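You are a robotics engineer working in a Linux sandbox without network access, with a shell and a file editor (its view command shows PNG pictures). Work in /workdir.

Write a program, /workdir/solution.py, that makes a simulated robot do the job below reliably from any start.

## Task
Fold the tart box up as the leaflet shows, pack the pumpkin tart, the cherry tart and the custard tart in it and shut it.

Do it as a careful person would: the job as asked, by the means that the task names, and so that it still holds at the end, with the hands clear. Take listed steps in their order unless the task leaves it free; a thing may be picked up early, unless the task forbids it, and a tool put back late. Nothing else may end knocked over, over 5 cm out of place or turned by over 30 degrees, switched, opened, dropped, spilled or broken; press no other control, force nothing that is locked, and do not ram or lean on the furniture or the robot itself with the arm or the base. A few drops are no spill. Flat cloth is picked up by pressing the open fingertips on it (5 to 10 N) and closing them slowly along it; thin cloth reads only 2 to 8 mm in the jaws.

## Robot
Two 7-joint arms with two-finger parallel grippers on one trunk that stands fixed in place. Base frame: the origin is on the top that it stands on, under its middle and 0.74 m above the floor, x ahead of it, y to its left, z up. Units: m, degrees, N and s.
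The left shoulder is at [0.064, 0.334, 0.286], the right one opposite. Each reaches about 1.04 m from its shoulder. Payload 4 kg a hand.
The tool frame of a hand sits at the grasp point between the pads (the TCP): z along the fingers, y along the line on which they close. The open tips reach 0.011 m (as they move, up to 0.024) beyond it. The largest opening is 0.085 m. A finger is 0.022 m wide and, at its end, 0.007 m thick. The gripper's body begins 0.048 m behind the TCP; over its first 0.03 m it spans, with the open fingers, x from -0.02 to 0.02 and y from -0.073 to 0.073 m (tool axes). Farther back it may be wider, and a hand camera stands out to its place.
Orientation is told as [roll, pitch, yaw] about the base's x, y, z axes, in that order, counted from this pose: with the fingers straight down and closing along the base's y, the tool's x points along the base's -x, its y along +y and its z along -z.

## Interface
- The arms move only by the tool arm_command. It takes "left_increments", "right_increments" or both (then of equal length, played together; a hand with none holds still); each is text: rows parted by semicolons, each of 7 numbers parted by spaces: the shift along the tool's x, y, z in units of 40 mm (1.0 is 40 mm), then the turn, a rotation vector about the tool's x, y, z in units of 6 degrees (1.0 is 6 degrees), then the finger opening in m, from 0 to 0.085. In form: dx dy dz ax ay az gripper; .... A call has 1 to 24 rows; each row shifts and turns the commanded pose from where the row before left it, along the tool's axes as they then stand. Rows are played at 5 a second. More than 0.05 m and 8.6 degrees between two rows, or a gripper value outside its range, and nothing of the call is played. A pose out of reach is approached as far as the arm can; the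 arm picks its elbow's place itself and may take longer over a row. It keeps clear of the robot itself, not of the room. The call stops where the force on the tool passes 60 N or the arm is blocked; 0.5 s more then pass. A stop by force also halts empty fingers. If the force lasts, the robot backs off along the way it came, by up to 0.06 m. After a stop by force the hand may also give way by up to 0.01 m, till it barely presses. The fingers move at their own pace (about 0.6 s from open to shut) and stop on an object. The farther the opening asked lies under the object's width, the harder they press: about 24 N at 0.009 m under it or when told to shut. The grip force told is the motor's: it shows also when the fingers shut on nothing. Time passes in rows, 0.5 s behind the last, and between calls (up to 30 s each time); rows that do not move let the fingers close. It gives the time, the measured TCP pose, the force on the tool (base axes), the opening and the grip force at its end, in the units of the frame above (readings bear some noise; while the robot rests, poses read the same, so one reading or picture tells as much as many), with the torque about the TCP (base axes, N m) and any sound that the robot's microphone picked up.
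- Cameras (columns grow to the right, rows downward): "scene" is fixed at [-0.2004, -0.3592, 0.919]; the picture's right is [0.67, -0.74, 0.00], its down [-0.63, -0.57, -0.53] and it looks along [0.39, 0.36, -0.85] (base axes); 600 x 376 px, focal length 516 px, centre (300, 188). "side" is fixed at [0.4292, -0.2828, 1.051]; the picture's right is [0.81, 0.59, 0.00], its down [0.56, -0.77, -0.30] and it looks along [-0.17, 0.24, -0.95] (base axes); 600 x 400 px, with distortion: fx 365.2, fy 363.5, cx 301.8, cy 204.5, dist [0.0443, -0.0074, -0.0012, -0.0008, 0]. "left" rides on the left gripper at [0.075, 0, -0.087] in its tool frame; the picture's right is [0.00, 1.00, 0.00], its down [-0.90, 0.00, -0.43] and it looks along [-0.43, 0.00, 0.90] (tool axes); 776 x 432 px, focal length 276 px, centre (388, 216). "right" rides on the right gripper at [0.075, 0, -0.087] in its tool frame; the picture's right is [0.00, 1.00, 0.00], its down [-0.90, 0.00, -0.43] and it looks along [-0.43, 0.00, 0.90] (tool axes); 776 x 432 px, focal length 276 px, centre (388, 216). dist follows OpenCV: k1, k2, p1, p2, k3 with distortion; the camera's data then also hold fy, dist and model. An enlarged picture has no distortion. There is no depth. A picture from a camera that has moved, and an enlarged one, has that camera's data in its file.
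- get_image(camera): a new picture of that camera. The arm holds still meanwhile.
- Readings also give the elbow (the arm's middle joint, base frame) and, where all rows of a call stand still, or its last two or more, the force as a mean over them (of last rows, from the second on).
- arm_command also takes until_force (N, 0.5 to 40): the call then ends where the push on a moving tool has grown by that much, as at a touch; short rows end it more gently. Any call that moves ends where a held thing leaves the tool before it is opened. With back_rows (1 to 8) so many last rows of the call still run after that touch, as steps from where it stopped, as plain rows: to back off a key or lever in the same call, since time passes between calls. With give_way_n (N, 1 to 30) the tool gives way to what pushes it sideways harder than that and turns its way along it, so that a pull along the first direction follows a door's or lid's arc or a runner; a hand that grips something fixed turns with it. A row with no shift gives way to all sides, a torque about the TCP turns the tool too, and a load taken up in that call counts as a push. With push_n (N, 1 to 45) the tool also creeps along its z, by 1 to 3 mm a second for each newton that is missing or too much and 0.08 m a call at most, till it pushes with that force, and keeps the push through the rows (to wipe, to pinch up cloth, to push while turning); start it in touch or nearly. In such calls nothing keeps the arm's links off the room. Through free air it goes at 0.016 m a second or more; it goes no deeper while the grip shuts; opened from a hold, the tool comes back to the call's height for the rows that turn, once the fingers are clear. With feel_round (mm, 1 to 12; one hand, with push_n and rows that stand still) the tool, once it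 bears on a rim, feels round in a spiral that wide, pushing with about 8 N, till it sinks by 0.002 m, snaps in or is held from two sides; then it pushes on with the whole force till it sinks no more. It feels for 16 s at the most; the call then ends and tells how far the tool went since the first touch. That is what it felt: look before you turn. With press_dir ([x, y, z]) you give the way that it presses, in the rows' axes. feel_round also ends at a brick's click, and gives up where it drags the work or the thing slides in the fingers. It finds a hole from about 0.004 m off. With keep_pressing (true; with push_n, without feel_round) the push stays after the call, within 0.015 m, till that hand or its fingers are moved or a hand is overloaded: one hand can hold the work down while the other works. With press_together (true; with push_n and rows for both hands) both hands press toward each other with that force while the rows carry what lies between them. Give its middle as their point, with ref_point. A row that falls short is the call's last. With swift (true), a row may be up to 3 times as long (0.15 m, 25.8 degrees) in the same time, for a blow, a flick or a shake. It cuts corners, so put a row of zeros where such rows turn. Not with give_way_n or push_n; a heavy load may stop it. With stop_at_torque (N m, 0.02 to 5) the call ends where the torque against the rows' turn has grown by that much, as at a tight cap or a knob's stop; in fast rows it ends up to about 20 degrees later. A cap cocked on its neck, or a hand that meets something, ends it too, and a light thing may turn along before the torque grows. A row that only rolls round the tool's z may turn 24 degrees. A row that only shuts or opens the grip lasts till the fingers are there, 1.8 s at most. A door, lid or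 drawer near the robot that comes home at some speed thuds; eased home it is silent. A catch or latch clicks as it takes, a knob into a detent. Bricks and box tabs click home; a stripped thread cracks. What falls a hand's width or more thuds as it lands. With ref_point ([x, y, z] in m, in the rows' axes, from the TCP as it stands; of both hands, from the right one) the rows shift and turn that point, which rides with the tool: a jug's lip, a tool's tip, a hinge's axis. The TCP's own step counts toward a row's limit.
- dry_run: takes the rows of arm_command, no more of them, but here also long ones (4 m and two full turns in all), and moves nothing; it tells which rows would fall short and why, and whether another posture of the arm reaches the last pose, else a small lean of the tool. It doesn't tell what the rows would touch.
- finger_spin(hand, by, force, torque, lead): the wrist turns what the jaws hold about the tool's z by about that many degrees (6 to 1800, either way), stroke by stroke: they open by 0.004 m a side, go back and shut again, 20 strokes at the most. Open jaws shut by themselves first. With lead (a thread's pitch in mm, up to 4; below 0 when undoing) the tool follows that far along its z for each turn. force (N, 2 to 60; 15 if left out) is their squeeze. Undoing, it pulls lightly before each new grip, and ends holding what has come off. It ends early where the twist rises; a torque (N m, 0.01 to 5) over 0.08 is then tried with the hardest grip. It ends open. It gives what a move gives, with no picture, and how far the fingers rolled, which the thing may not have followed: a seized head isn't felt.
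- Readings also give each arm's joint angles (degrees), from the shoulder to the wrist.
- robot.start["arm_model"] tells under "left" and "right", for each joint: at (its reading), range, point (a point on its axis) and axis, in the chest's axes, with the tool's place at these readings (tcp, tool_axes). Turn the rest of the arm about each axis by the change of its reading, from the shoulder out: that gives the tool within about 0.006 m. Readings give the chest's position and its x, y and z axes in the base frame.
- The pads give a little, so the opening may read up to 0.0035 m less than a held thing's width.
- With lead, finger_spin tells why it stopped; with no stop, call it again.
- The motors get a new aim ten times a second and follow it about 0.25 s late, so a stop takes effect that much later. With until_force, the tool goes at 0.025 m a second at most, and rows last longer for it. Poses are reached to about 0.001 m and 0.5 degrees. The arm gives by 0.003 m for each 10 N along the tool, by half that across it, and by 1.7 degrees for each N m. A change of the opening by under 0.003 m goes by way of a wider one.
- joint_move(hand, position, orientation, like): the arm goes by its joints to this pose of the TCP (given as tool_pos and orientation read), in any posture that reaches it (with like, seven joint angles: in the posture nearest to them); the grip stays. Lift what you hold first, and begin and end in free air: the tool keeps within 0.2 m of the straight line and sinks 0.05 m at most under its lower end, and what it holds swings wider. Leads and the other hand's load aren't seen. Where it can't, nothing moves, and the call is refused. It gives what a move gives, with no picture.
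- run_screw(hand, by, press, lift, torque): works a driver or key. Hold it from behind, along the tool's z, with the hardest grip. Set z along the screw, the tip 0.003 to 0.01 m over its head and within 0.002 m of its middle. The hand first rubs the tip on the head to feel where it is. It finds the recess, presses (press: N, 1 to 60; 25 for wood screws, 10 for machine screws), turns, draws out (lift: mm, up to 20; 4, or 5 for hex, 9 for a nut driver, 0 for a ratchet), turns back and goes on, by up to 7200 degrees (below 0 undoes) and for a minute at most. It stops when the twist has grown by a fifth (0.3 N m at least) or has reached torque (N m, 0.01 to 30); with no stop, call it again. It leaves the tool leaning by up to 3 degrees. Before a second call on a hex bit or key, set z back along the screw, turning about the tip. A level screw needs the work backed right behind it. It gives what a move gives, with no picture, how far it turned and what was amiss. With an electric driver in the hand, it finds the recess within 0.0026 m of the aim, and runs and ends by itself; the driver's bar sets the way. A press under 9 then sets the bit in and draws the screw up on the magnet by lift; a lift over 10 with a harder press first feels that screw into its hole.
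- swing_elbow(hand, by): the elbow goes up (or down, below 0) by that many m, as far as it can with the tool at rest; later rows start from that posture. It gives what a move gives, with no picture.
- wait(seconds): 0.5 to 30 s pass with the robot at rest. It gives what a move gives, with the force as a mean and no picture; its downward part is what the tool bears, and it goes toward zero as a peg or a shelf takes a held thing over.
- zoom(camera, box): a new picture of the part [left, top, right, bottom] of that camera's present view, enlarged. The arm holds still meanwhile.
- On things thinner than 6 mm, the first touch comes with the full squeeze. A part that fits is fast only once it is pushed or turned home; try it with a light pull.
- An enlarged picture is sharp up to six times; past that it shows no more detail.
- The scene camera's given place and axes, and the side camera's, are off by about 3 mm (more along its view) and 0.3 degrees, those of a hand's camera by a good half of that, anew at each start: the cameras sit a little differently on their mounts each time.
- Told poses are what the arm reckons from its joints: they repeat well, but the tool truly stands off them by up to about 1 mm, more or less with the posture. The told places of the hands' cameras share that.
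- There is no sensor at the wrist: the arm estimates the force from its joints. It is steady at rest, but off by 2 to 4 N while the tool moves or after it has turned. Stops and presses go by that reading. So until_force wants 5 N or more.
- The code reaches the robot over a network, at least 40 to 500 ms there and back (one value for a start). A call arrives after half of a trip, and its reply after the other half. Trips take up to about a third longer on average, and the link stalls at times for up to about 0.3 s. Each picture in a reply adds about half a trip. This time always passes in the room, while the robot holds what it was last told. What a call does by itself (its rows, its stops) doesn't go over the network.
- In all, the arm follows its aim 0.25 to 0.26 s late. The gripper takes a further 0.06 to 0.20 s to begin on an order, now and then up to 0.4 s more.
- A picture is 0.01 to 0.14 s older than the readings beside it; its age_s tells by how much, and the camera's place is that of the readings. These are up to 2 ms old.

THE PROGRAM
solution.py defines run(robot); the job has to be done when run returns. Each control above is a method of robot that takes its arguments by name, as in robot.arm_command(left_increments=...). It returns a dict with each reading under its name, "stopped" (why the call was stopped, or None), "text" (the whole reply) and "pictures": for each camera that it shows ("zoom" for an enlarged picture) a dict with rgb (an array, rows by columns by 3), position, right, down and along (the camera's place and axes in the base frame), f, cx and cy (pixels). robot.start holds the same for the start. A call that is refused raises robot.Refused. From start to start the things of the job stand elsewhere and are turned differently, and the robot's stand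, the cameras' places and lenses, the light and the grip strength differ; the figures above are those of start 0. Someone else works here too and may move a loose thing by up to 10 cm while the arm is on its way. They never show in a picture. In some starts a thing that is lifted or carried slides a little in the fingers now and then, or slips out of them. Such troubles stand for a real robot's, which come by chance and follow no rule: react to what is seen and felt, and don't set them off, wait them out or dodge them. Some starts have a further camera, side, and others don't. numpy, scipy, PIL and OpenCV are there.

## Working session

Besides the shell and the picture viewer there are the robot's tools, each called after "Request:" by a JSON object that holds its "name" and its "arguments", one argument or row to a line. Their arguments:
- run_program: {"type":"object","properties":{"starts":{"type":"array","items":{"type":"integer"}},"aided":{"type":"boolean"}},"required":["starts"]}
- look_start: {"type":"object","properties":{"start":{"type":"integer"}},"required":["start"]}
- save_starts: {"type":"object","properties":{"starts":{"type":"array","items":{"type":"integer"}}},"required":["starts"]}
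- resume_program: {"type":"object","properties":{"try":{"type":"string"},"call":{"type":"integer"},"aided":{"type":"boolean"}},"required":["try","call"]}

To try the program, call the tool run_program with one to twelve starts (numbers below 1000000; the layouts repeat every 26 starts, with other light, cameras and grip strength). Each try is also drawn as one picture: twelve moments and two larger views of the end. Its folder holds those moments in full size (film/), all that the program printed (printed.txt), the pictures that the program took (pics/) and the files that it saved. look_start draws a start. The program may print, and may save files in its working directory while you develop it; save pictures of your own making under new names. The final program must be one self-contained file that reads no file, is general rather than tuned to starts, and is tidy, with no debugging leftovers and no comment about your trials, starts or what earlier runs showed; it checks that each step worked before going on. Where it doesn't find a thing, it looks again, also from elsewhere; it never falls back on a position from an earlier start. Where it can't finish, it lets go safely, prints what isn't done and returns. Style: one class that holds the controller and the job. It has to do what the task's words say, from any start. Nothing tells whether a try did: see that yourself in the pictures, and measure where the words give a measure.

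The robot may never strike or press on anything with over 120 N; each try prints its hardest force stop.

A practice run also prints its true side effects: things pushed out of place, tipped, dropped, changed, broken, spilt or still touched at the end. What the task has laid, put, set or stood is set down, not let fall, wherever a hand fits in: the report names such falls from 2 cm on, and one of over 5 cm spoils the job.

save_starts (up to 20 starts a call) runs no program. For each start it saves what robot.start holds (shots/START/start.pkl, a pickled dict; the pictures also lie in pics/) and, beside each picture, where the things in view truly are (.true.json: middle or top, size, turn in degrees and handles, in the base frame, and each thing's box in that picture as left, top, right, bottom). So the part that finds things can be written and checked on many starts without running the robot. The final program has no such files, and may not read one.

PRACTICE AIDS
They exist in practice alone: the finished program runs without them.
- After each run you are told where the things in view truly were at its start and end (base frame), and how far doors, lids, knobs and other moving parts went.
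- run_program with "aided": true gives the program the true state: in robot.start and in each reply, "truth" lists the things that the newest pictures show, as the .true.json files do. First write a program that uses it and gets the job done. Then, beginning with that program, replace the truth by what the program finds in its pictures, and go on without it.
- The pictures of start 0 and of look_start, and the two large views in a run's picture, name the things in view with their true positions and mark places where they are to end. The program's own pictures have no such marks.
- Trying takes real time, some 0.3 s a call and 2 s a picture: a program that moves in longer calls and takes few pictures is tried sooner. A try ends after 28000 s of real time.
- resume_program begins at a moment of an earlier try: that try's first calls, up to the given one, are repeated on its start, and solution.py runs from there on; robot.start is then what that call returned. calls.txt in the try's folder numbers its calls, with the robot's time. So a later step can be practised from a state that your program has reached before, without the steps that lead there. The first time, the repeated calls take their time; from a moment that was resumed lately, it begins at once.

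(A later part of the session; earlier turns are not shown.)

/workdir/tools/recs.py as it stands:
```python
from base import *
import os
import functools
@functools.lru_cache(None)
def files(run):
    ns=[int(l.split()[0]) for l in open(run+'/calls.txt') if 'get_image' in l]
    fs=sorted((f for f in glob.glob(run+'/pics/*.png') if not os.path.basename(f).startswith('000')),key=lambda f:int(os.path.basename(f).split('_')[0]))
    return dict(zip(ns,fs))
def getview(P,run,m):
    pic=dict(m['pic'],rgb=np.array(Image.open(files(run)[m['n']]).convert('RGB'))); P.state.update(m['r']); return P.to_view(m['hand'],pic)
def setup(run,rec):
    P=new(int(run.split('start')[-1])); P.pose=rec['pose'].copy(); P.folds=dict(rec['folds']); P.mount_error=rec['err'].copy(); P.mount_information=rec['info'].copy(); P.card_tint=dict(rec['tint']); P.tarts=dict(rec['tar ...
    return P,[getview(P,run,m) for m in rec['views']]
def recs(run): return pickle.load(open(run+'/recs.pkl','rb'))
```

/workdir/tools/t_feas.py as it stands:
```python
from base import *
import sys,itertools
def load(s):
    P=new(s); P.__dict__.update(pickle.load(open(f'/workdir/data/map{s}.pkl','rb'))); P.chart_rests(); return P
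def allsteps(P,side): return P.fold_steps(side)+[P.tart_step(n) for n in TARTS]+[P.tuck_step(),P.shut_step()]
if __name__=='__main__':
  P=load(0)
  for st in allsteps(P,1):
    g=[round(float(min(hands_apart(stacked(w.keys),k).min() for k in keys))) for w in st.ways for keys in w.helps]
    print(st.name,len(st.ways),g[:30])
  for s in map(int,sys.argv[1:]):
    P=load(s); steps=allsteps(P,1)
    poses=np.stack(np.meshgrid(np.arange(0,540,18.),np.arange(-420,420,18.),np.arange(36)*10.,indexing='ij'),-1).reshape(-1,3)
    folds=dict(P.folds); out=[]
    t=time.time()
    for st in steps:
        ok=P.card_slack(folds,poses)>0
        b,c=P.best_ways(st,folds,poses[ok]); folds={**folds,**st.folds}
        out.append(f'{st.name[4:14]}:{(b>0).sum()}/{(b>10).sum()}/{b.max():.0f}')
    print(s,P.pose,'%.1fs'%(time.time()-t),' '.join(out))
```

```bash
cd /workdir; cat src/f_job.py src/z_run.py; cat dev/devsub.py; cat dev/res.py; cat tools/build.sh tools/res.sh
```

```text
    # ================================================================ moving the box

    def shift_box(self, hand, hold, route):
        """Drags the flat blank, or carries the box by a wall, along a route of poses; tells whether it got there."""
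        route = np.column_stack([route[:, :2], np.unwrap(route[:, 2], period=360)])
        route[1:-1] = (route[:-2] + 2 * route[1:-1] + route[2:]) / 4
        places = [in_base(hold, pose) for pose in route]
        self.travel_alone(hand, [raised(places[0], 65)] + places)
        self.look()
        for _ in range(3):
            if not hold.grip:
                route[:, 2] = self.pose[2]
            gaps = [self.distance(self.pose, pose) for pose in route]
            if gaps[-1] < 7 or min(gaps) > 25:
                break
            ahead = [in_base(hold, pose) for pose in route[min(np.argmin(gaps) + 1, len(route) - 1):]]
            self.play(hand, [raised(hold, 55)])
            if hold.grip:
                self.play(hand, [hold], 15)
                if self.set_grip(hand, 0) > 13:
                    raise Trouble('the fingers did not shut on the wall')
                self.carry(hand, [place._replace(grip=0) for place in ahead], 18)
                self.set_grip(hand, hold.grip)
            else:
                self.hold_down(hand, hold, 16)
                lag = 6 * unit((route[-1] - self.pose) * (1, 1, 0))
                self.move({hand: ahead + [ahead[-1]._replace(point=ahead[-1].point + lag)]}, 13, push_n=16)
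            self.pose = route[-1]
            self.lift_hands(hand)
            self.look()
        return self.distance(self.pose, route[-1]) < 16

    def carry(self, hand, places, step):
        """Moves a hand that holds something, and gives up if that leaves the fingers."""
        self.loaded = True
        self.move({hand: places}, step)
        self.loaded = False

    def make_room(self, steps):
        """Brings the box to where the first of the steps can be done: gives the hand, the way and its help."""
        step = steps[0]
        for _ in range(5):
            if step.name not in self.plan or self.distance(self.pose, self.plan[step.name][0]) > 25:
                cost, self.plan = self.plan_moves(steps)
                if cost >= 1e6:
                    break
            if all(self.shift_box(*move) for move in self.plan.pop(step.name)[1]):
                (slack,), ((hand, way, keys),) = self.best_ways(step, self.folds, self.pose[None])
                if slack > LEAST_SLACK:
                    self.plan[step.name] = self.pose, []
                    return HANDS[hand], step.ways[way], (step.ways[way].helps or [None])[keys]
        raise Trouble('the box did not come to a place with room')

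    # ================================================================ the steps

    def fold_steps(self, s):
        """The steps that fold the box up to its open lid, beginning with the side wall on side `s`."""
        return [self.side_step(s), self.side_step(-s),
                self.ear_step(s, 1), self.ear_step(-s, 1), self.ear_step(-s, -1), self.ear_step(s, -1),
                self.front_step(), self.wing_step(s), self.wing_step(-s), self.flap_step(),
                self.back_step(), self.lid_step()]

    @staticmethod
    def holders(spots, away, facings=(0, 60, -60), leans=(0, 0.3)):
        """The key places, hover and touch, of each way to hold the card down; `away` is the bearing from the work."""
        slopes = [lean * heading(away + angle)[:2] for lean in leans for angle in ((0, 55, -55) if lean else (0,))]
        places = [tips_at(*spot, CARD, away + facing, slope) for slope in slopes for spot in spots for facing in facings]
        return [[raised(place, 70), place] for place in places]

    def check(self, least):
        """Lifts the hands and looks whether each crease has kept its least angle."""
        self.lift_hands(*HANDS)
        self.look(*least)
        return all(self.folds[name] >= angle for name, angle in least.items())

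    @staticmethod
    def pusher(x, y, outward, spin=0):
        """Places of a fingertip whose flat face pushes toward a crease, by its distance from it and its height."""
        return lambda u, z: tips_at(*((x, y) + (u + 11) * heading(outward)[:2]), z, outward + spin)

    def raise_edge(self, hand, at, name, width):
        """Lifts a flat panel by pressing on its edge, and brings the fingertip under it."""
        if self.folds[name] < 10:
            self.play(hand, [at(width + 6, 30), at(width + 6, 6)], 20)
            table = self.feel_table(hand)
            inward, edge = at(0, 0).point - at(1, 0).point, fingertips(at(width, table))
            # The card gives way a little, till the holding hand bears the push.
            for presses in ((2, 8, 12), *[(EDGE_PRESS + 1,)] * 3):
                before = self.pose
                self.play(hand, [at(width - press, table) for press in presses])
                slipped = (in_box(fingertips(self.measured(hand)), self.pose) - edge) @ inward
                self.pose = self.pose + slipped * inward @ yawed(-self.pose[2])
                if in_box(self.pose * (1, 1, 0), before) @ inward < 2.5:
                    break
            arc = [at(width * np.cos(a) - EDGE_PRESS * np.cos(1.5 * a), table + width * np.sin(a))
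                   for a in np.radians([0, 7, 14, 21, 28, 35, 42])]
            self.play(hand, [*arc, at(0.8 * width, 0.6 * width)])
        self.play(hand, [at(width + 7, 0.5 * width), at(width + 7, 1.5), at(width, 1.5)], 20)

    def feel_table(self, hand):
        height = self.feel_down(hand, 12, 6)
        if height is not None and height > 2.2:
            raise Trouble('the fingertip did not land on the table')
        return 0.3 if height is None else height + 0.1

    def side_step(self, s):
        def fold(hand, at):
            self.raise_edge(hand, at, name, 41.2)
            self.play(hand, [at(*p) for p in ((38, 2), (30, 8), (20, 16), (8, 22), (-5, 23), (-15, 21), (-23, 19))], 7)
            self.pause(15)
            self.play(hand, [at(-15, 25), at(20, 25), at(35, 35)], 15)
            self.folds[name] = 82.0
            return self.check({name: 74})

        name, outward, ways = ('side', s), 90 - 90 * s, []
        for spin, y in itertools.product((0, 180), (0, -50, 50)):
            at, helps = self.pusher(84 * s, y, outward, spin), self.holders([(-56 * s, y)], outward + 180)
            ways.append(Way([at(47, 70), at(47, 0), at(-23, 19)], helps, at))
        return Step(f'the {SIDE_NAMES[s]} side wall', {name: 82.0}, ways, 45, fold)

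    def ear_step(self, s, end):
        def at(facing, angle, gap=0.0, z=14.0):
            normal, along = heading(angle) * (s, end, 0), heading(angle + 90) * (s, end, 0)
            half = 11 * abs(normal @ heading(facing)) + 12 * abs(normal @ heading(facing + 90))
            hinge = np.array([s * (84 + 17 / np.tan(np.radians(max(self.folds['side', s], 76)))), end * 73.3, z])
            return tips_at(*(hinge + 30 * along + (half + CARD / 2 + gap) * normal), facing)

        def nudge(facing):
            # Folding its ears leaves the wall leaning out, and the ears' tips in the front wall's way.
            half = 11 * abs(heading(facing)[0]) + 10 * abs(heading(facing)[1])
            return [at(facing, 75, 4, 30)] + [tips_at(s * (x + half), y, 30, facing)
                                              for x, y in ((102, -96), (102, -60), (83.5, -60), (83.5, -60), (100, -60))]

        def fold(hand, facing):
            again = self.folds[name] > 60
            start, peak = max(self.folds[name] - 15, -10), (158 if end < 0 else 166) + 4 * again
            self.play(hand, [at(facing, start, 10, 70), at(facing, start, 10),
                             *[at(facing, angle) for angle in np.linspace(start + 10, peak, 10)]], 20)
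            self.pause(3 + 3 * again)
            self.play(hand, [at(facing, angle) for angle in (140, 115, 90, 75)] + (nudge(facing) if end < 0 else []))
            self.folds[name] = 90.0
            return self.check({name: 82 if end < 0 else 88})

        name, outward = ('front ear' if end < 0 else 'back ear', s), bearing(np.array([s, end]))
        helps = self.holders([(-48 * s, -42 * end)], outward + 180)
        ways = [Way([at(facing, -10, 10, 70), at(facing, -10, 10), at(facing, 75), at(facing, 165)], helps, facing)
                for facing in outward + np.array([45, -45, 0, 90, -90])]
        return Step(f'the {SIDE_NAMES[s]} {name[0]}', {name: 90.0}, ways, 20, fold)

    def front_step(self):
        def on_inner(front, rim):
            a, b = np.radians([front, front + rim + 6])
            return 76.5 + 41.3 * np.cos(a) + 32 * np.cos(b), 0.5 + 41.3 * np.sin(a) + 32 * np.sin(b)

        def fold(hand, detail):
            x, facing = detail
            at = self.pusher(x, 0, -90)
            self.play(hand, [at(170, 30), at(170, 6)], 20)
            table = self.feel_table(hand)
            self.play(hand, [at(164, table), at(157, table), at(157, table + 5), at(156, table + 12), at(154, 20),
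                             at(151, 28), at(147, 36)], 8)
            self.play(hand, [at(139, 38), at(130, 36), at(122, 34)], 10)
            # The inner wall is kept high till the front wall stands, lest it drag the ears along.
            self.play(hand, [at(*on_inner(*p)) for p in ((12, 74), (22, 72), (32, 70), (42, 68), (52, 66), (62, 64),
                                                         (74, 64), (77, 74), (78, 84), (79, 92))])
            # The fingers turn on the inner wall, open astride it and squeeze it home.
            self.play(hand, [tips_at(x, y, 47, facing, grip=grip) for y, grip in ((-53, 0), (-64, 20), (-74, 40), (-74, 40))])
            if self.play(hand, [tips_at(x, y, z, facing, grip=grip) for y, z, grip in (
                    (-74, 39, 40), (-68, 36, 40), (-63, 32, 35), (-63, 5, 35))], 9, until_force=35):
                raise Trouble('the fingers did not come down astride the wall')
            self.play(hand, [tips_at(x, y, 5, facing, grip=grip) for y, grip in ((-66, 27), (-69, 20))]
                      + [tips_at(x, y, 5, facing, grip=15)._replace(grip=0) for y in (-71, -72, -72, -72)])
            squeezed = self.measured(hand).grip < 12
            self.set_grip(hand, 30)
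            self.play(hand, [tips_at(x, -72, 58, facing, grip=30), *[tips_at(x, -73, 54, facing)] * 4])
            if squeezed:
                self.feel_down(hand, 19, 25)
            self.folds.update(rolled)
            return self.check({'front': 84, 'inner': 80}) and squeezed

        rolled, ways = {'front': 89.0, 'rim': 82.0, 'inner': 97.0, ('side', 1): 88.0, ('side', -1): 88.0,
                        ('front ear', 1): 90.0, ('front ear', -1): 90.0}, []
        for s in (1, -1):
            at, helps = self.pusher(-10 * s, 0, -90), self.holders([(25 * s, 50)], 90, leans=(0.2, 0.35))
            ways += [Way([at(170, 70), at(170, 0), at(49, 46), tips_at(-10 * s, -50, 46, facing),
                          tips_at(-10 * s, -61, 9, facing, grip=36)], helps, (-10 * s, facing)) for facing in (0, 180)]
        return Step('the front wall', rolled, ways, 45, fold)

    def wing_step(self, s):
        def fold(hand, at):
            self.raise_edge(hand, at, name, 32.7)
            self.play(hand, [at(*p) for p in ((26, 2), (22, 5.5), (18, 9.5), (14, 13), (4, 17), (-5, 18))], 12)
            self.play(hand, [at(-8, 20), at(25, 22), at(30, 35)])
            self.folds[name] = 50.0
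            return self.check({name: 38})

        name, outward, ways = ('wing', s), 90 - 90 * s, []
        for spin, y in itertools.product((0, 180), (200, 175, 228)):
            at, helps = self.pusher(79.6 * s, y, outward, spin), self.holders([(-53 * s, y)], outward + 180)
            ways.append(Way([at(39, 70), at(39, 0), at(-8, 18)], helps, at))
        return Step(f'the {SIDE_NAMES[s]} wing', {name: 50.0}, ways, 45, fold)

    def flap_step(self):
        def fold(hand, at):
            self.raise_edge(hand, at, 'flap', 32.7)
            self.play(hand, [at(*p) for p in ((26, 2), (22, 5.5), (18, 9.5), (14, 13), (4, 17), (-6, 18), (-13, 17),
                                              (-19, 14), (-27, 12), (-31, 8), (-31, 6))], 12)
            self.pause(8)
            self.play(hand, [at(-21, 20), at(25, 22)])
            self.folds['flap'] = 103.0
            return self.check({'flap': 96})

        ways = []
        for x in (0, -45, 45):
            at, helps = self.pusher(x, 260.3, 90), self.holders([(x, 140)], -90, leans=(0.2, 0.35))
            ways.append(Way([at(39, 70), at(39, 0), at(-31, 9)], helps, at))
        return Step('the flap', {'flap': 103.0}, ways, 45, fold)

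    def back_step(self):
        def pinch(facing, back, lid, grip=0.0, off=0.0):
            tilt = np.radians(back + lid + 8)
            y, z = lid_point(back, lid, 142.9) + (9 + off) * np.array([-np.sin(tilt), np.cos(tilt)])
            return tips_at(0, y, z, facing, (0, -np.tan(tilt)))._replace(grip=grip)

        def under(angle, drop):
            return at(76.5 + 181 * np.cos(np.radians(angle)), 1.5 + 181 * np.sin(np.radians(angle)) - drop)

        def fold(hand, facing):
            # Pulling the lid up by its flap, kept straight, breaks the back wall's crease and not the lid's.
            self.play(hand, [pinch(facing, 0, 0, 30, 50), pinch(facing, 0, 0, 30)], 20)
            self.set_grip(hand, 0)
            self.play(hand, [pinch(facing, *p) for p in [(2, 2), (8, 4), (15, 4), (22, 4), (29, 4), *[(35, 4)] * 6,
                                                         (24, 3), (14, 0)]])
            self.set_grip(hand, 30)
            self.play(hand, [pinch(facing, 14, 0, 30, 45), at(272, 100), at(272, 40)])
            self.play(hand, [at(272, 8), at(260, 8), *[under(angle, 24) for angle in (10, 13, 17, 22, 30, 40)]], 20)
            self.play(hand, [*[under(angle, 26) for angle in (50, 60, 70, 80)], at(*top)], 30)
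            self.pause(3)
            self.play(hand, [under(70, 26), under(50, 26), at(240, 120), at(240, 170)])
            self.folds.update(raised_folds)
            return self.check({'back': 22})

        at, top, raised_folds = self.pusher(0, 0, 90), lid_point(76, 22, 144.4) - np.array([0, 28]), {
            'back': 38.0, 'lid': 8.0}
        helps = self.holders([(0, -18), (0, -35)], -90, (0, 90, -90), (0.3, 0.45))
        ways = [Way([pinch(facing, 0, 0, 30, 60), pinch(facing, 0, 0, 30), pinch(facing, 35, 4), at(272, 100),
                     at(272, 8), at(*top)], helps, facing) for facing in (0, 180)]
        return Step('the back wall', raised_folds, ways, 30, fold)

    def lid_step(self):
        def behind(back, lid, gap=0.0):
            y, z = lid_point(back, lid, 120)
            return at(y + gap, z)

        def fold(hand, stop):
            back, lid = self.folds['back'], self.folds['lid']
            self.play(OTHER[hand], [raised(stop, 60), stop, stop._replace(point=stop.point + (0, 10, 0))], 20)
            self.play(hand, [behind(back, lid, 45), *[behind(*p) for p in (
< truncated lines 259-298 >
...        spins = [abs(wrap(bearing(place.axes[:, 0]) - bearing(slot.axes[:, 0]) - self.pose[2])) for place in places]
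            grasp = places[np.argmax(np.minimum(slack, 20) - np.array(spins) / 30 + 3 * np.minimum(slack, 0))]
            self.travel_alone(hand, [raised(grasp, 70), grasp, in_base(slot, self.pose)])
            shift = self.look_for_tart(hand, name)
            if np.linalg.norm(shift) < 12:
                break
        else:
            raise Trouble('the tart was not where it had been seen')
        grasp = grasp._replace(point=grasp.point + shift)
        self.move({hand: [raised(grasp, 40), raised(grasp, 14)]}, 15)
        height = self.feel_down(hand, 36, 7)
        if height is None or height > self.tarts[name][2] - 5:
            raise Trouble('the fingers did not come down beside the tart')
        self.move({hand: [raised(self.aim[hand], 3 + tip_length(53) - tip_length(72))]})
        if not 50 < self.set_grip(hand, TART_GRIP) < 57:
            raise Trouble('the fingers did not shut on the tart')

    def look_for_tart(self, hand, name):
        """Finds a tart again, from farther off if need be; gives its shift."""
        before = self.tarts[name]
        found = self.find_tarts([self.snap(hand)], [name], before, 140)
        if not found:
            found = self.find_tarts(self.survey(), [name]) or self.find_tarts([self.view_of(before)], [name])
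            if not found:
                raise Trouble(f'the {name} tart was not found')
            self.tarts.update(found)
            return np.full(3, np.inf)
        self.tarts.update(found)
        return self.tarts[name] - before

    def set_tart(self, hand, name, slot):
        slot = slot._replace(grip=TART_GRIP)
        start = raised(self.aim[hand], 52 - fingertips(self.aim[hand])[2])
        path = self.leg(hand, start, in_base(raised(slot, 46), self.pose), self.aim[OTHER[hand]])[1]
        if path is None:
            raise Trouble('the tart has no clear path')
        self.carry(hand, path, 30)
        self.play(hand, [raised(slot, 14)], 15)
        held = self.measured(hand).grip > 50
        self.feel_down(hand, 14, 6)
        self.set_grip(hand, 62)
        self.lift_hands(hand, height=90)
        self.tarts[name] = placed(fingertips(slot) * (1, 1, 0) + UP * (CARD + TART_TOP), self.pose)
        self.look()
        self.look_for_tart(hand, name)
        if held and np.linalg.norm((in_box(self.tarts[name], self.pose) - fingertips(slot))[:2]) < 10:
            del self.tarts[name]
            return True
        return False

    def tuck_step(self):
        def at(s, facing, x, back, lid, inward=27.0, roll=0.2, up=0.0):
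            y, z = lid_point(back, lid, 130, inward)
            return tips_at(s * (x + 11), y - 12 * roll, z - 12 + up, facing, (0.06 * s, roll))

        def tuck(hand, facings):
            def both(rows, step):
                self.move({side: [in_base(at(s, facings[s], *row), self.pose) for row in rows]
                           for side, s in ((hand, 1), (OTHER[hand], -1))}, step)

            back, lid = self.folds['back'], self.folds['lid']
            both([(118, back, lid, 23, 0.2, 50), (118, back, lid, 23), (104, back, lid, 23),
                  *[(x, back, lid, inward) for x, inward in ((98, 24), (92, 25), (86, 26), (81, 27), (76, 27))]], 40)
            both([(76, b, l, 27, roll) for b, l, roll in (
                (back + 3, lid + 10, 0.05), (back + 12, lid + 17, -0.1), (back + 24, lid + 21, -0.2), (86, 50, -0.2),
                (90, 57, -0.2), (90, 64, -0.2), (90, 66, -0.1), (90, 70, 0))], 20)
            both([(84, 90, 70, 27, 0), (104, 90, 70, 27, 0), (104, 90, 70, 27, 0, 70)], 40)
            self.folds.update(tucked)
            return self.check({'lid': 55, ('wing', 1): 80, ('wing', -1): 80})

        tucked = {'back': 90.0, 'lid': 66.0, ('wing', 1): 88.0, ('wing', -1): 88.0}
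        rows = [(118, 47, 25, 23, 0.2, 50), (118, 47, 25, 23), (76, 47, 25), (76, 71, 46, 27, -0.2),
                (76, 90, 64, 27, -0.2), (104, 90, 70, 27, 0)]
        ways = [Way([at(1, one, *row) for row in rows], [[at(-1, two, *row) for row in rows]], {1: one, -1: two})
                for one, two in ((0, 180), (0, 0), (180, 180))]
        return Step('the wings', tucked, ways, 0, tuck)

    def shut_step(self):
        def shut(hand, place):
            self.play(hand, [raised(place, 61)])
            self.feel_down(hand, 61, 15)
            self.pause(5)
            self.lift_hands(hand, height=130)
            self.folds['lid'] = 91.0
            self.pause(3)
            return self.check({'lid': 88})

        places = [tips_at(0, -35, 39, facing) for facing in range(0, 360, 45)]
        return Step('the lid shut', {'lid': 91.0}, [Way([raised(place, 95), place], (), place) for place in places],
                    0, shut)

    # ================================================================ the job

    def attempt(self, steps):
        """One attempt at the first of the steps; tells whether it worked."""
        step = steps[0]
        hand, way, keys = self.make_room(steps)
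        if keys:
            self.travel({hand: in_base(way.keys[0], self.pose), OTHER[hand]: in_base(keys[0], self.pose)})
            if self.look() > 12:
                raise Trouble('the box has been moved')
        if step.force:
            self.hold_down(OTHER[hand], keys[-1], step.force)
            if self.look() > 12:
                raise Trouble('the box has been moved')
        elif not keys and not step.tart:
            self.travel_alone(hand, [in_base(key, self.pose) for key in way.keys])
            if self.look() > 12:
                raise Trouble('the box has been moved')
        return step.method(hand, way.detail)

    def withdraw(self):
        """Lets go and lifts both hands clear."""
        self.loaded = False
        self.lift_hands(*HANDS)

    def run(self):
        self.take_stock()
        side = min((1, -1), key=lambda s: self.plan_moves(self.fold_steps(s)[:2])[0])
        steps = self.fold_steps(side) + [self.tart_step(name) for name in TARTS] + [self.tuck_step(), self.shut_step()]
        while steps:
            for _ in range(4):
                try:
                    if self.attempt(steps):
                        break
                except Trouble as trouble:
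                    print(f'{steps[0].name}: {trouble}')
                    self.withdraw()
                    self.look(*steps[0].folds)
            else:
                print('Not done:', ', '.join(step.name for step in steps))
                break
            steps.pop(0)
        self.lift_hands(*HANDS, height=200)


def run(robot):
    TartBoxPacker(robot).run()


import pickle, time, traceback, inspect, os
np.set_printoptions(precision=1, suppress=True, linewidth=250)
TN = {'left side': ('side', -1), 'right side': ('side', 1), 'left front ear': ('front ear', -1), 'right front ear': ('front ear', 1),
      'left back ear': ('back ear', -1), 'right back ear': ('back ear', 1), 'front wall': 'front', 'wall top': 'rim', 'inner wall': 'inner',
      'back wall': 'back', 'lid': 'lid', 'left lid wing': ('wing', -1), 'right lid wing': ('wing', 1), 'lid flap': 'flap'}
SH = {n: (n if isinstance(n, str) else ''.join(w[0] for w in n[0].split()) + '+-'[n[1] < 0]) for n in CREASES}
def fl(f, names=None): return ' '.join(f'{SH[n]}={f[n]:.0f}' for n in (CREASES if names is None else names) if n in f and (names is not None or abs(f[n]) > 2.5))
def true_pose(T):
    b = T['tart box']; A = []; Bq = []
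    for n, l in (('left side', (-84, 0)), ('right side', (84, 0)), ('front wall', (0, -76.5)), ('back wall', (0, 76.5))):
        if n in T: A.append(l); Bq.append(np.array(T[n]['pivot'][:2]) * 1000)
    A = np.array(A + [(0, 0)], float); Bq = np.array(Bq + [np.array(b['centre'][:2]) * 1000]); a = np.radians(b['yaw']); A0 = A - A.mean(0); B0 = Bq - Bq.mean(0)
    r = A0 @ np.array([[np.cos(a), np.sin(a)], [-np.sin(a), np.cos(a)]]); a += (r[:, 0] * B0[:, 1] - r[:, 1] * B0[:, 0]).sum() / ((A0 ** 2).sum() + 3400)
    c = Bq.mean(0) - A.mean(0) @ np.array([[np.cos(a), np.sin(a)], [-np.sin(a), np.cos(a)]])
    return np.array([*c, np.degrees(a)])


class Dev(TartBoxPacker):
    def __init__(s, robot):
        s.n = 0; s.T = {}; s.recs = []; s.metas = {}; s.lf = open('log.txt', 'w'); s.tf = open('trace.txt', 'w'); s.t0 = time.time(); s.cur = ''
        super().__init__(robot)
    def log(s, *a):
        print(f'[{s.n} t{s.state["time"]:.0f}]', *a, file=s.lf, flush=True); print('##', *a, file=s.tf, flush=True)
    def call(s, name, **a):
        try: r = super().call(name, **a)
        except s.robot.Refused as e:
            s.n += 1; s.log('REFUSED', name, str(e)[:300]); raise
        s.n += 1
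        s.elb = min(s.elb, s.reading('right', 'elbow')[1])
        if name != 'get_image': s.T = {}
        for t in r.get('truth') or []:
            if name == 'get_image': s.T[t['name'].replace('tart box ', '')] = t
        who = [f.function for f in inspect.stack(0)[1:7] if f.function not in ('move', 'play', 'call', 'attempt', 'run')][:2]
        out = []
        for h in HANDS:
            if f'{h}_increments' in a or a.get('hand') == h or name == 'wait':
                m = s.measured(h); p = fingertips(m); F = s.reading(h, 'force')
                if s.pose is not None: p = in_box(p, s.pose); F = F @ yawed(s.pose[2])
                el = s.reading(h, 'elbow') * 1000 - s.arm_line(h, m)[1]
                out.append(f'{h[0]} {p} F{F} g{m.grip:.1f} el{np.linalg.norm(el):.0f}')
        note = ' | '.join(l for l in r['text'].split('\n') if re.search('stopped|reach|heard|short|fell|slid', l))[:260]
        if name != 'get_image': print(s.n, f't{r["time"]:.0f}', '<'.join(who), *out, note, file=s.tf, flush=True)
        if re.search('heard', note): s.log('heard', note[note.index('heard'):][:60])
        return r
    def snap(s, hand):
        pic = s.call('get_image', camera=hand)['pictures'][hand]; v = s.to_view(hand, pic)
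        s.metas[id(v.colour)] = dict(n=s.n, hand=hand, pic={k: x for k, x in pic.items() if k != 'rgb'},
                                     r={k: x for k, x in s.state.items() if k.startswith(('left_', 'right_', 'time'))}, T=dict(s.T))
        return v
    def dump(s):
        pickle.dump(s.recs, open('recs.pkl', 'wb'))
        pickle.dump({k: getattr(s, k) for k in KEEP}, open(f'state.pkl', 'wb'))
    def truth(s):
        pose = true_pose(s.T) if 'tart box' in s.T else None
        return pose, {TN[n]: float(t['now']) for n, t in s.T.items() if n in TN}
    def see_box(s, views, worked):
        rec = dict(step=s.cur, views=[s.metas[id(v.colour)] for v in views], pose=s.pose.copy(), folds=dict(s.folds), worked=worked,
                   err=s.mount_error.copy(), info=s.mount_information.copy(), tint=dict(s.card_tint), tarts=dict(s.tarts))
        tp, tf = s.truth(); rec.update(tp=tp, tf=tf, T=dict(s.T)); s.recs.append(rec)
        pose, folds = super().see_box(views, worked)
        if tp is not None:
            d = pose - tp; d[2] = wrap(d[2]); tp[2] = pose[2] - d[2]; mv = tp - rec['pose']
            s.log(f'  look mv{mv} err{d}', fl({n: folds[n] - tf[n] for n in tf if abs(folds[n] - tf[n]) > 3}), s.dbg, '| true ' + fl(tf, worked) if worked else '',
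                  f'tilt {s.T["tart box"]["tilt"]}' if s.T['tart box'].get('tilt') else '')
            if USE_TRUTH: return tp, {**folds, **tf}
        else: s.log(f'  look moved{pose - rec["pose"]}', fl(folds, worked), getattr(s, 'dbg', ''))
        return pose, folds
    def take_stock(s):
        super().take_stock(); s.log('stock', s.pose, 'board', s.board, {k: v[:2] for k, v in s.tarts.items()})
        pickle.dump({k: getattr(s, k) for k in KEEP}, open('map.pkl', 'wb'))
    def plan_moves(s, steps):
        t = time.time(); total, plan = super().plan_moves(steps)
        s.log(f'plan {len(steps)} cost {total:.1f} moves {sum(len(m) for _, m in plan.values())} {time.time() - t:.0f}s'); return total, plan
    def shift_box(s, hand, hold, route):
        s.log('shift', hand, fingertips(hold)[:2], 'to', route[-1]); return super().shift_box(hand, hold, route)
    def make_room(s, steps):
        hand, way, keys = r = super().make_room(steps)
        s.log('  way', hand, [w is way for w in steps[0].ways].index(True), [k is keys for k in way.helps].index(True) if keys else '',
              'slack %.0f' % s.best_ways(steps[0], s.folds, s.pose[None])[0][0]); return r
    def attempt(s, steps):
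        s.cur = steps[0].name; s.log('STEP', s.cur); s.dump()
        try: ok = super().attempt(steps)
        except Trouble as e:
            s.log('TROUBLE', e, '<'.join(f'{f.name}' for f in traceback.extract_tb(e.__traceback__)[:1:-1][:4])); s.bad += 1
            if s.bad > MAX_BAD: raise SystemExit
            raise
        if not ok:
            s.log('FAILED', fl(s.folds)); s.bad += 1
            if s.bad > MAX_BAD: raise SystemExit
        return ok
    bad = 0; elb = 0; dbg = ''


KEEP = ('pose', 'board', 'tarts', 'free', 'table', 'room', 'folds', 'mount_error', 'mount_information', 'card_tint')


def run(robot):
    P = Dev(robot)
    try: P.run()
    except SystemExit: P.log('gave up')
    except Exception: P.log('CRASH', traceback.format_exc()[-900:])
    P.log('END', fl(P.folds), 'real %.0f' % (time.time() - P.t0), 'elbow', P.elb); P.dump()


def boot(robot, run, n, hold=None):
    """Dev at call n of an earlier run."""
    root = '/workdir/runs/' + run
    start = pickle.load(open(f'/workdir/shots/{int(run.split("start")[-1]) % 26}/start.pkl', 'rb'))
    if 'arm_model' not in robot.start: robot.start['arm_model'] = start['arm_model']
    P = Dev(robot); P.n = n
    P.__dict__.update(pickle.load(open(root + '/map.pkl', 'rb')))
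    rec = [r for r in pickle.load(open(root + '/recs.pkl', 'rb')) if r['views'][-1]['n'] <= n][-1]
    P.pose = rec['tp'] if rec['tp'] is not None else rec['pose']; P.folds = {**rec['folds'], **rec['tf']}; P.tarts = rec['tarts']
    P.chart_rests()
    for h in HANDS:
        if P.aim[h].grip < 2: P.aim[h] = P.aim[h]._replace(grip=0.0)
    return P


def tell(P, hand, tag='', names=None):
    T = {t['name'].replace('tart box ', ''): t for t in P.state.get('truth') or []}
    m = P.measured(hand)
    P.log(tag, in_box(fingertips(m), P.pose), 'F', P.reading(hand, 'force') @ yawed(P.pose[2]), 'g%.1f' % m.grip,
          fl({TN[n]: float(t['now']) for n, t in T.items() if n in TN}, names), (true_pose(T) - P.pose) @ yawed(P.pose[2]) if 'tart box' in T else '')
#!/bin/bash
# build.sh final | dev USE_TRUTH MAX_BAD [extra.py]
cd /workdir
if [ "$1" = final ]; then cat src/[a-z]_*.py > solution.py
else (cat src/[a-y]_*.py dev/devsub.py; echo "USE_TRUTH=${2:-0}; MAX_BAD=${3:-3}"; [ -n "$4" ] && cat $4) > solution.py; fi
python -c "import ast;ast.parse(open('solution.py').read())" && wc -l solution.py
#!/bin/bash
# res.sh USE_TRUTH extra.py
cd /workdir; cat dev/res.py $2 > /tmp/extra.py; tools/build.sh dev $1 3 /tmp/extra.py
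```

```bash
cd /workdir; sed -n 252,302p src/f_job.py; cat tools/t_see.py; cat tools/brief.py; ls runs | tail -20; ls tools
```

```text
            y, z = lid_point(back, lid, 120)
            return at(y + gap, z)

        def fold(hand, stop):
            back, lid = self.folds['back'], self.folds['lid']
            self.play(OTHER[hand], [raised(stop, 60), stop, stop._replace(point=stop.point + (0, 10, 0))], 20)
            self.play(hand, [behind(back, lid, 45), *[behind(*p) for p in (
                (back, lid), (58, 18), (68, 22), (78, 28), (88, 35), (90, 43), (90, 50))]], 30)
            self.pause(12)
            self.play(hand, [*[behind(*p) for p in ((85, 38), (70, 28), (52, 18))], at(175, 150), at(185, 215)])
            self.play(OTHER[hand], [stop._replace(point=stop.point - (0, 5, 0))])
            self.folds.update(creased)
            return self.check({'back': 40, 'lid': 18})

        at, creased = self.pusher(0, 0, 90), {'back': 47.0, 'lid': 25.0}
        stop = tips_at(0, -100, 15, -90, (0, -0.3))
        way = Way([at(250, 170), behind(38, 8, 45), behind(78, 28), behind(90, 50)], [[raised(stop, 60), stop]], stop)
        return Step('the lid', creased, [way], 0, fold)

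    def grasps(self, hand, tart, lean):
        """The base-frame places in which a hand can take a tart, each with its slack."""
        places = [tips_at(*tart[:2], tart[2] - TART_TOP + 8, facing, lean * heading(facing)[:2], 72)
                  for facing in range(0, 360, 20)]
        low = stacked(places)
        return places, np.min([self.joint_slack(hand, low)[0], self.hand_slack(hand, raised(low, 50)),
                               self.alone_slack(hand, low)], 0)

    def tart_step(self, name):
        def pack(hand, detail):
            self.take_tart(hand, name, *detail)
            return self.set_tart(hand, name, detail[1])

        (x, y, facing), ways = TART_SLOTS[name], []
        for lean in (0, 0.2, -0.2, 0.4, -0.4):
            hands = {hand: min(self.grasps(hand, self.tarts[name], lean)[1].max(), AMPLE_SLACK - 25 * abs(lean))
                     if name in self.tarts else AMPLE_SLACK for hand in HANDS}
            slots = [tips_at(x, y, CARD + 3, way, lean * heading(way)[:2], 53) for way in (facing, facing + 180)]
            ways += [Way([raised(slot, 48), raised(slot, 3)], (), (lean, slot), hands) for slot in slots]
        return Step(f'the {name} tart', {}, ways, 0, pack, name)

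    def take_tart(self, hand, name, lean, slot):
        for _ in range(4):
            places, slack = self.grasps(hand, self.tarts[name], lean)
            slack = np.minimum(slack, self.off_card(stacked(places), card_above(self.folds, 12)) + 6)
            if slack.max() < 2 * LEAST_SLACK:
                raise Trouble('the tart cannot be taken this way')
            spins = [abs(wrap(bearing(place.axes[:, 0]) - bearing(slot.axes[:, 0]) - self.pose[2])) for place in places]
            grasp = places[np.argmax(np.minimum(slack, 20) - np.array(spins) / 30 + 3 * np.minimum(slack, 0))]
            self.travel_alone(hand, [raised(grasp, 70), grasp, in_base(slot, self.pose)])
            shift = self.look_for_tart(hand, name)
            if np.linalg.norm(shift) < 12:
from recs import *
import sys
SH={n:(n if isinstance(n,str) else ''.join(w[0] for w in n[0].split())+'+-'[n[1]<0]) for n in CREASES}
for run in sorted(sum((glob.glob('/workdir/runs/'+a+'*') for a in sys.argv[1:]),[])):
    for rec in recs(run):
        if rec['tp'] is None or (not rec['worked'] and M.TartBoxPacker.distance(rec['tp'],rec['pose'])<8): continue
        P,V=setup(run,rec); t=time.time(); pose,folds=P.see_box(V,rec['worked']); d=pose-rec['tp']; d[2]=wrap(d[2]); tf=rec['tf']
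        print(run[-10:],rec['views'][0]['n'],d.round(1),P.dbg,' '.join(f'{SH[n]}:{folds[n]:.0f}/{tf[n]:.0f}' for n in tf if n in rec['worked'] or abs(folds[n]-tf[n])>4),'%.1fs'%(time.time()-t))
# brief.py RUNGLOB [-a]: condensed logs
import sys,glob,re
for d in sorted(glob.glob('/workdir/runs/'+sys.argv[1]+'*')):
    print('==',d.split('/')[-1]); line=''
    for l in open(d+'/log.txt'):
        l=l.rstrip().replace('array','').replace('the ',''); m=re.match(r'\[(\d+) t(\d+)\] (.*)',l)
        if not m: print(l[:160]); continue
        n,t,x=m.groups(); x=re.sub(r'\s+',' ',x).replace('[ ','[').replace(' ]',']').strip()
        if x.startswith('STEP'):
            if line: print(line)
            line=f'{n} t{t} {x[5:]}:'
        elif x.startswith('look'):
            v=[[float(q) for q in g.split()] for g in re.findall(r'\[([^\]]*)\]',x)[:2]]; big=lambda p,k:(p[0]**2+p[1]**2)**.5+2*abs(p[2])>k
            rest=re.sub(r'.*\]','',x); a=re.search(r'a([\d.]+)>([\d.]+) d([\d.]+)',rest); rest=rest.replace(a.group(0),'') if a else rest
            if big(v[0],5): line+=f' mv{v[0]}'.replace(' ','').replace('mv',' mv')
            if len(v)>1 and big(v[1],2.5): line+=f' ERR{v[1]}@{n}'.replace(', ',',')
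            if a and float(a.group(2))<.6: line+=f' lowagree{a.group(2)}@{n}'
            e,_,tr=rest.partition('|')
            if re.search(r'=-?([6-9]|\d\d)',e) and len(v)>1: line+=f' ferr({e.strip()})@{n}'
            elif len(v)==1 and e.strip(): line+=' '+e.strip()
            if tr: line+=tr.replace(' true','')
        elif x.startswith('shift'): line+=' shift'
        elif x.startswith('plan'): line+=' plan'+x.split()[3] if int(x.split()[1])>2 or line else ''
        elif x.startswith('way'): line+=' w'+x[4]+'.'.join(x.split()[2:-2])+'/'+x.split()[-1]
        elif x.startswith('stock'): pass
        else: line+=' '+x[:150]+(f'@{n}' if x[:4] in('TROU','REFU') else '')
    print(line)
045_start25
045_start4
045_start5
045_start7
045_start8
046_start0
046_start1
046_start7
047_start0
047_start7
048_start0
048_start1
048_start22
048_start7
049_start7
050_start7
051_start7
052_start7
053_start7
054_start0
_built.py
base.py
brief.py
build.sh
draw.py
ed.py
geom.py
grip.py
last.sh
layouts.py
lg.sh
mos.py
recs.py
rect.py
res.sh
summ.py
sweep.py
t_dbg.py
t_elb.py
t_feas.py
t_feas2.py
t_flat.py
t_flow.py
t_map.py
t_mean.py
t_ov.py
t_plan.py
t_see.py
t_sup.py
t_tart.py
t_tart2.py
t_why.py
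tr.sh
```

```bash
cd /workdir; cat tools/ed.py tools/recs.py tools/t_flow.py; ls runs/048_start0; ls runs/048_start0/pics | wc -l; tail -2 runs/048_start0/log.txt; python tools/brief.py 048_start0
```

```text
def sub(f,a,b,n=1):
    f='/workdir/src/'+f if not f.startswith('/') else f
    s=open(f).read(); assert s.count(a)>=1,(f,a); assert n==0 or s.count(a)==n,(f,a,s.count(a)); open(f,'w').write(s.replace(a,b))
def between(f,a,b,new):
    f='/workdir/src/'+f if not f.startswith('/') else f
    s=open(f).read(); i=s.index(a); j=s.index(b,i+1) if b else len(s); open(f,'w').write(s[:i]+new+s[j:])
from base import *
import os
import functools
@functools.lru_cache(None)
def files(run):
    ns=[int(l.split()[0]) for l in open(run+'/calls.txt') if 'get_image' in l]
    fs=sorted((f for f in glob.glob(run+'/pics/*.png') if not os.path.basename(f).startswith('000')),key=lambda f:int(os.path.basename(f).split('_')[0]))
    return dict(zip(ns,fs))
def getview(P,run,m):
    pic=dict(m['pic'],rgb=np.array(Image.open(files(run)[m['n']]).convert('RGB'))); P.state.update(m['r']); return P.to_view(m['hand'],pic)
def setup(run,rec):
    P=new(int(run.split('start')[-1])); P.pose=rec['pose'].copy(); P.folds=dict(rec['folds']); P.mount_error=rec['err'].copy(); P.mount_information=rec['info'].copy(); P.card_tint=dict(rec['tint']); P.tarts=dict(rec['tarts'])
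    return P,[getview(P,run,m) for m in rec['views']]
def recs(run): return pickle.load(open(run+'/recs.pkl','rb'))
from t_feas import *
import inspect,os
class Dry(M.TartBoxPacker):
    T=0; pics=0; cur=''
    def call(s,name,**a):
        if name=='wait': s.T+=a['seconds']
        elif name=='arm_command': s.T+=0.9+0.2*(1+max(v.count(';') for k,v in a.items() if 'incr' in k))
        return {'stopped':None,'text':''}
    def measured(s,h):
        if not hasattr(s,'aim'): return super().measured(h)
        p=s.aim[h]; return p._replace(grip=52.4 if p.grip==48 else p.grip)
    def move(s,paths,step=40.,**o):
        rows=s.cut_into_rows(paths,step); n=len(next(iter(rows.values()))); S={h:stacked(rows[h]) if h in rows else stacked([s.aim[h]]*n) for h in HANDS}
        w={'apart':s.robot_apart('left',S['left'],S['right']).min()}
        for h in rows: w[h+'j']=s.joint_slack(h,S[h])[0].min(); w[h+'r']=s.room_slack(S[h]).min()
        bad={k:round(float(v)) for k,v in w.items() if v<-3}
        if bad: print('   ',s.cur,[f.function for f in inspect.stack()[1:4]],bad)
        return super().move(paths,step,**o)
    def feel_down(s,h,d,f):
        who=inspect.stack()[1].function; z={'hold_down':3,'feel_table':0,'take_tart':10,'set_tart':5,'shut':41,'fold':41}[who]
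        s.T+=2; s.aim[h]=raised(s.aim[h],z-fingertips(s.aim[h])[2]); return z
    def look(s,*w): s.pics+=2; s.T+=.6; return 0
    def look_for_tart(s,h,n): s.pics+=1; return np.zeros(3)
    def take_stock(s):
        s.chart_rests()
        for h,side in zip(HANDS,(1,-1)): s.aim[h]=tips_at(340,side*160,335,-side*90,-.25*heading(-side*90)[:2])
    def plan_moves(s,steps):
        f=f'/tmp/plan_{s.s}_{len(steps)}_{steps[0].name}_{s.pose.round()}.pkl'
        if not os.path.exists(f): pickle.dump(super().plan_moves(steps),open(f,'wb'))
        return pickle.load(open(f,'rb'))
    def attempt(s,steps): s.cur=steps[0].name; return super().attempt(steps)
for k in map(int,sys.argv[1:]):
    P=Dry(Fake(pickle.load(open(f'/workdir/shots/{k}/start.pkl','rb')))); P.__dict__.update(pickle.load(open(f'/workdir/data/map{k}.pkl','rb'))); P.s=k
    t=time.time(); print('start',k); P.run(); print('  T %.0f pics %d cpu %.0f'%(P.T,P.pics,time.time()-t))
calls.txt
film
film.png
log.txt
map.pkl
pics
printed.txt
recs.pkl
solution.py
state.pkl
trace.txt
232
[335 t686]   look mv[-0.8 -0.   0.1] err[ 0.3  0.4 -0. ] s+=4 lid=-35 a0.68>0.67 d2.2 | true lid=92 
[336 t689] END s+=89 s-=89 fe+=90 fe-=90 be+=92 be-=91 front=89 rim=80 inner=99 back=92 lid=92 w+=87 w-=87 flap=98 real 1525 elbow -0.425
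== 048_start0
11 t20 right side wall: plan15.2 shift mv[-19.7,10.8,-1.0] mv[-7.9,4.4,-0.8] mv[-5.1,2.8,-1.1] wl0.1/23 s+=82
57 t137 left side wall: wr5.3/14 s-=82
76 t183 right back ear: wl1.0/25 ferr(be+=-93)@90 be+=93
90 t207 left back ear: wr1.0/25 ferr(be-=-92)@106 be-=92
106 t238 left front ear: wr0.0/23 fe-=89
121 t268 right front ear: wl0.0/25 fe+=88
136 t296 front wall: shift ferr(s-=-6)@148 wr0.8/14 heard heard: click, click front=89 inner=98
171 t358 right wing: wl0.0/25 w+=49
189 t388 left wing: wr1.0/25 w-=46
207 t413 flap: shift wr0.1/20 flap=103
238 t473 back wall: wr0.24/15 back=33
258 t513 lid: wl0.0/20 lid=26
273 t559 pumpkin tart: wl0/25
289 t596 cherry tart: wl0/25
303 t620 custard tart: wl0/25
317 t643 wings: wl1.0/25 mv[-13.1,6.0,0.7] ERR[10.4,-6.3,0.0]@325 lowagree0.46@325 ferr(w+=10 w-=-53)@325 lid=67 w+=86 w-=86
325 t661 lid shut: wl0/25 ERR[-101.6,80.8,-0.1]@328 lowagree0.43@328 ferr(s+=4 lid=-35)@335 lid=92 END s+=89 s-=89 fe+=90 fe-=90 be+=92 be-=91 front=89 rim=80 inner=99 back=92 lid=92 w+=87 w-=87 flap=98 real 1525 elbow -0.425
```

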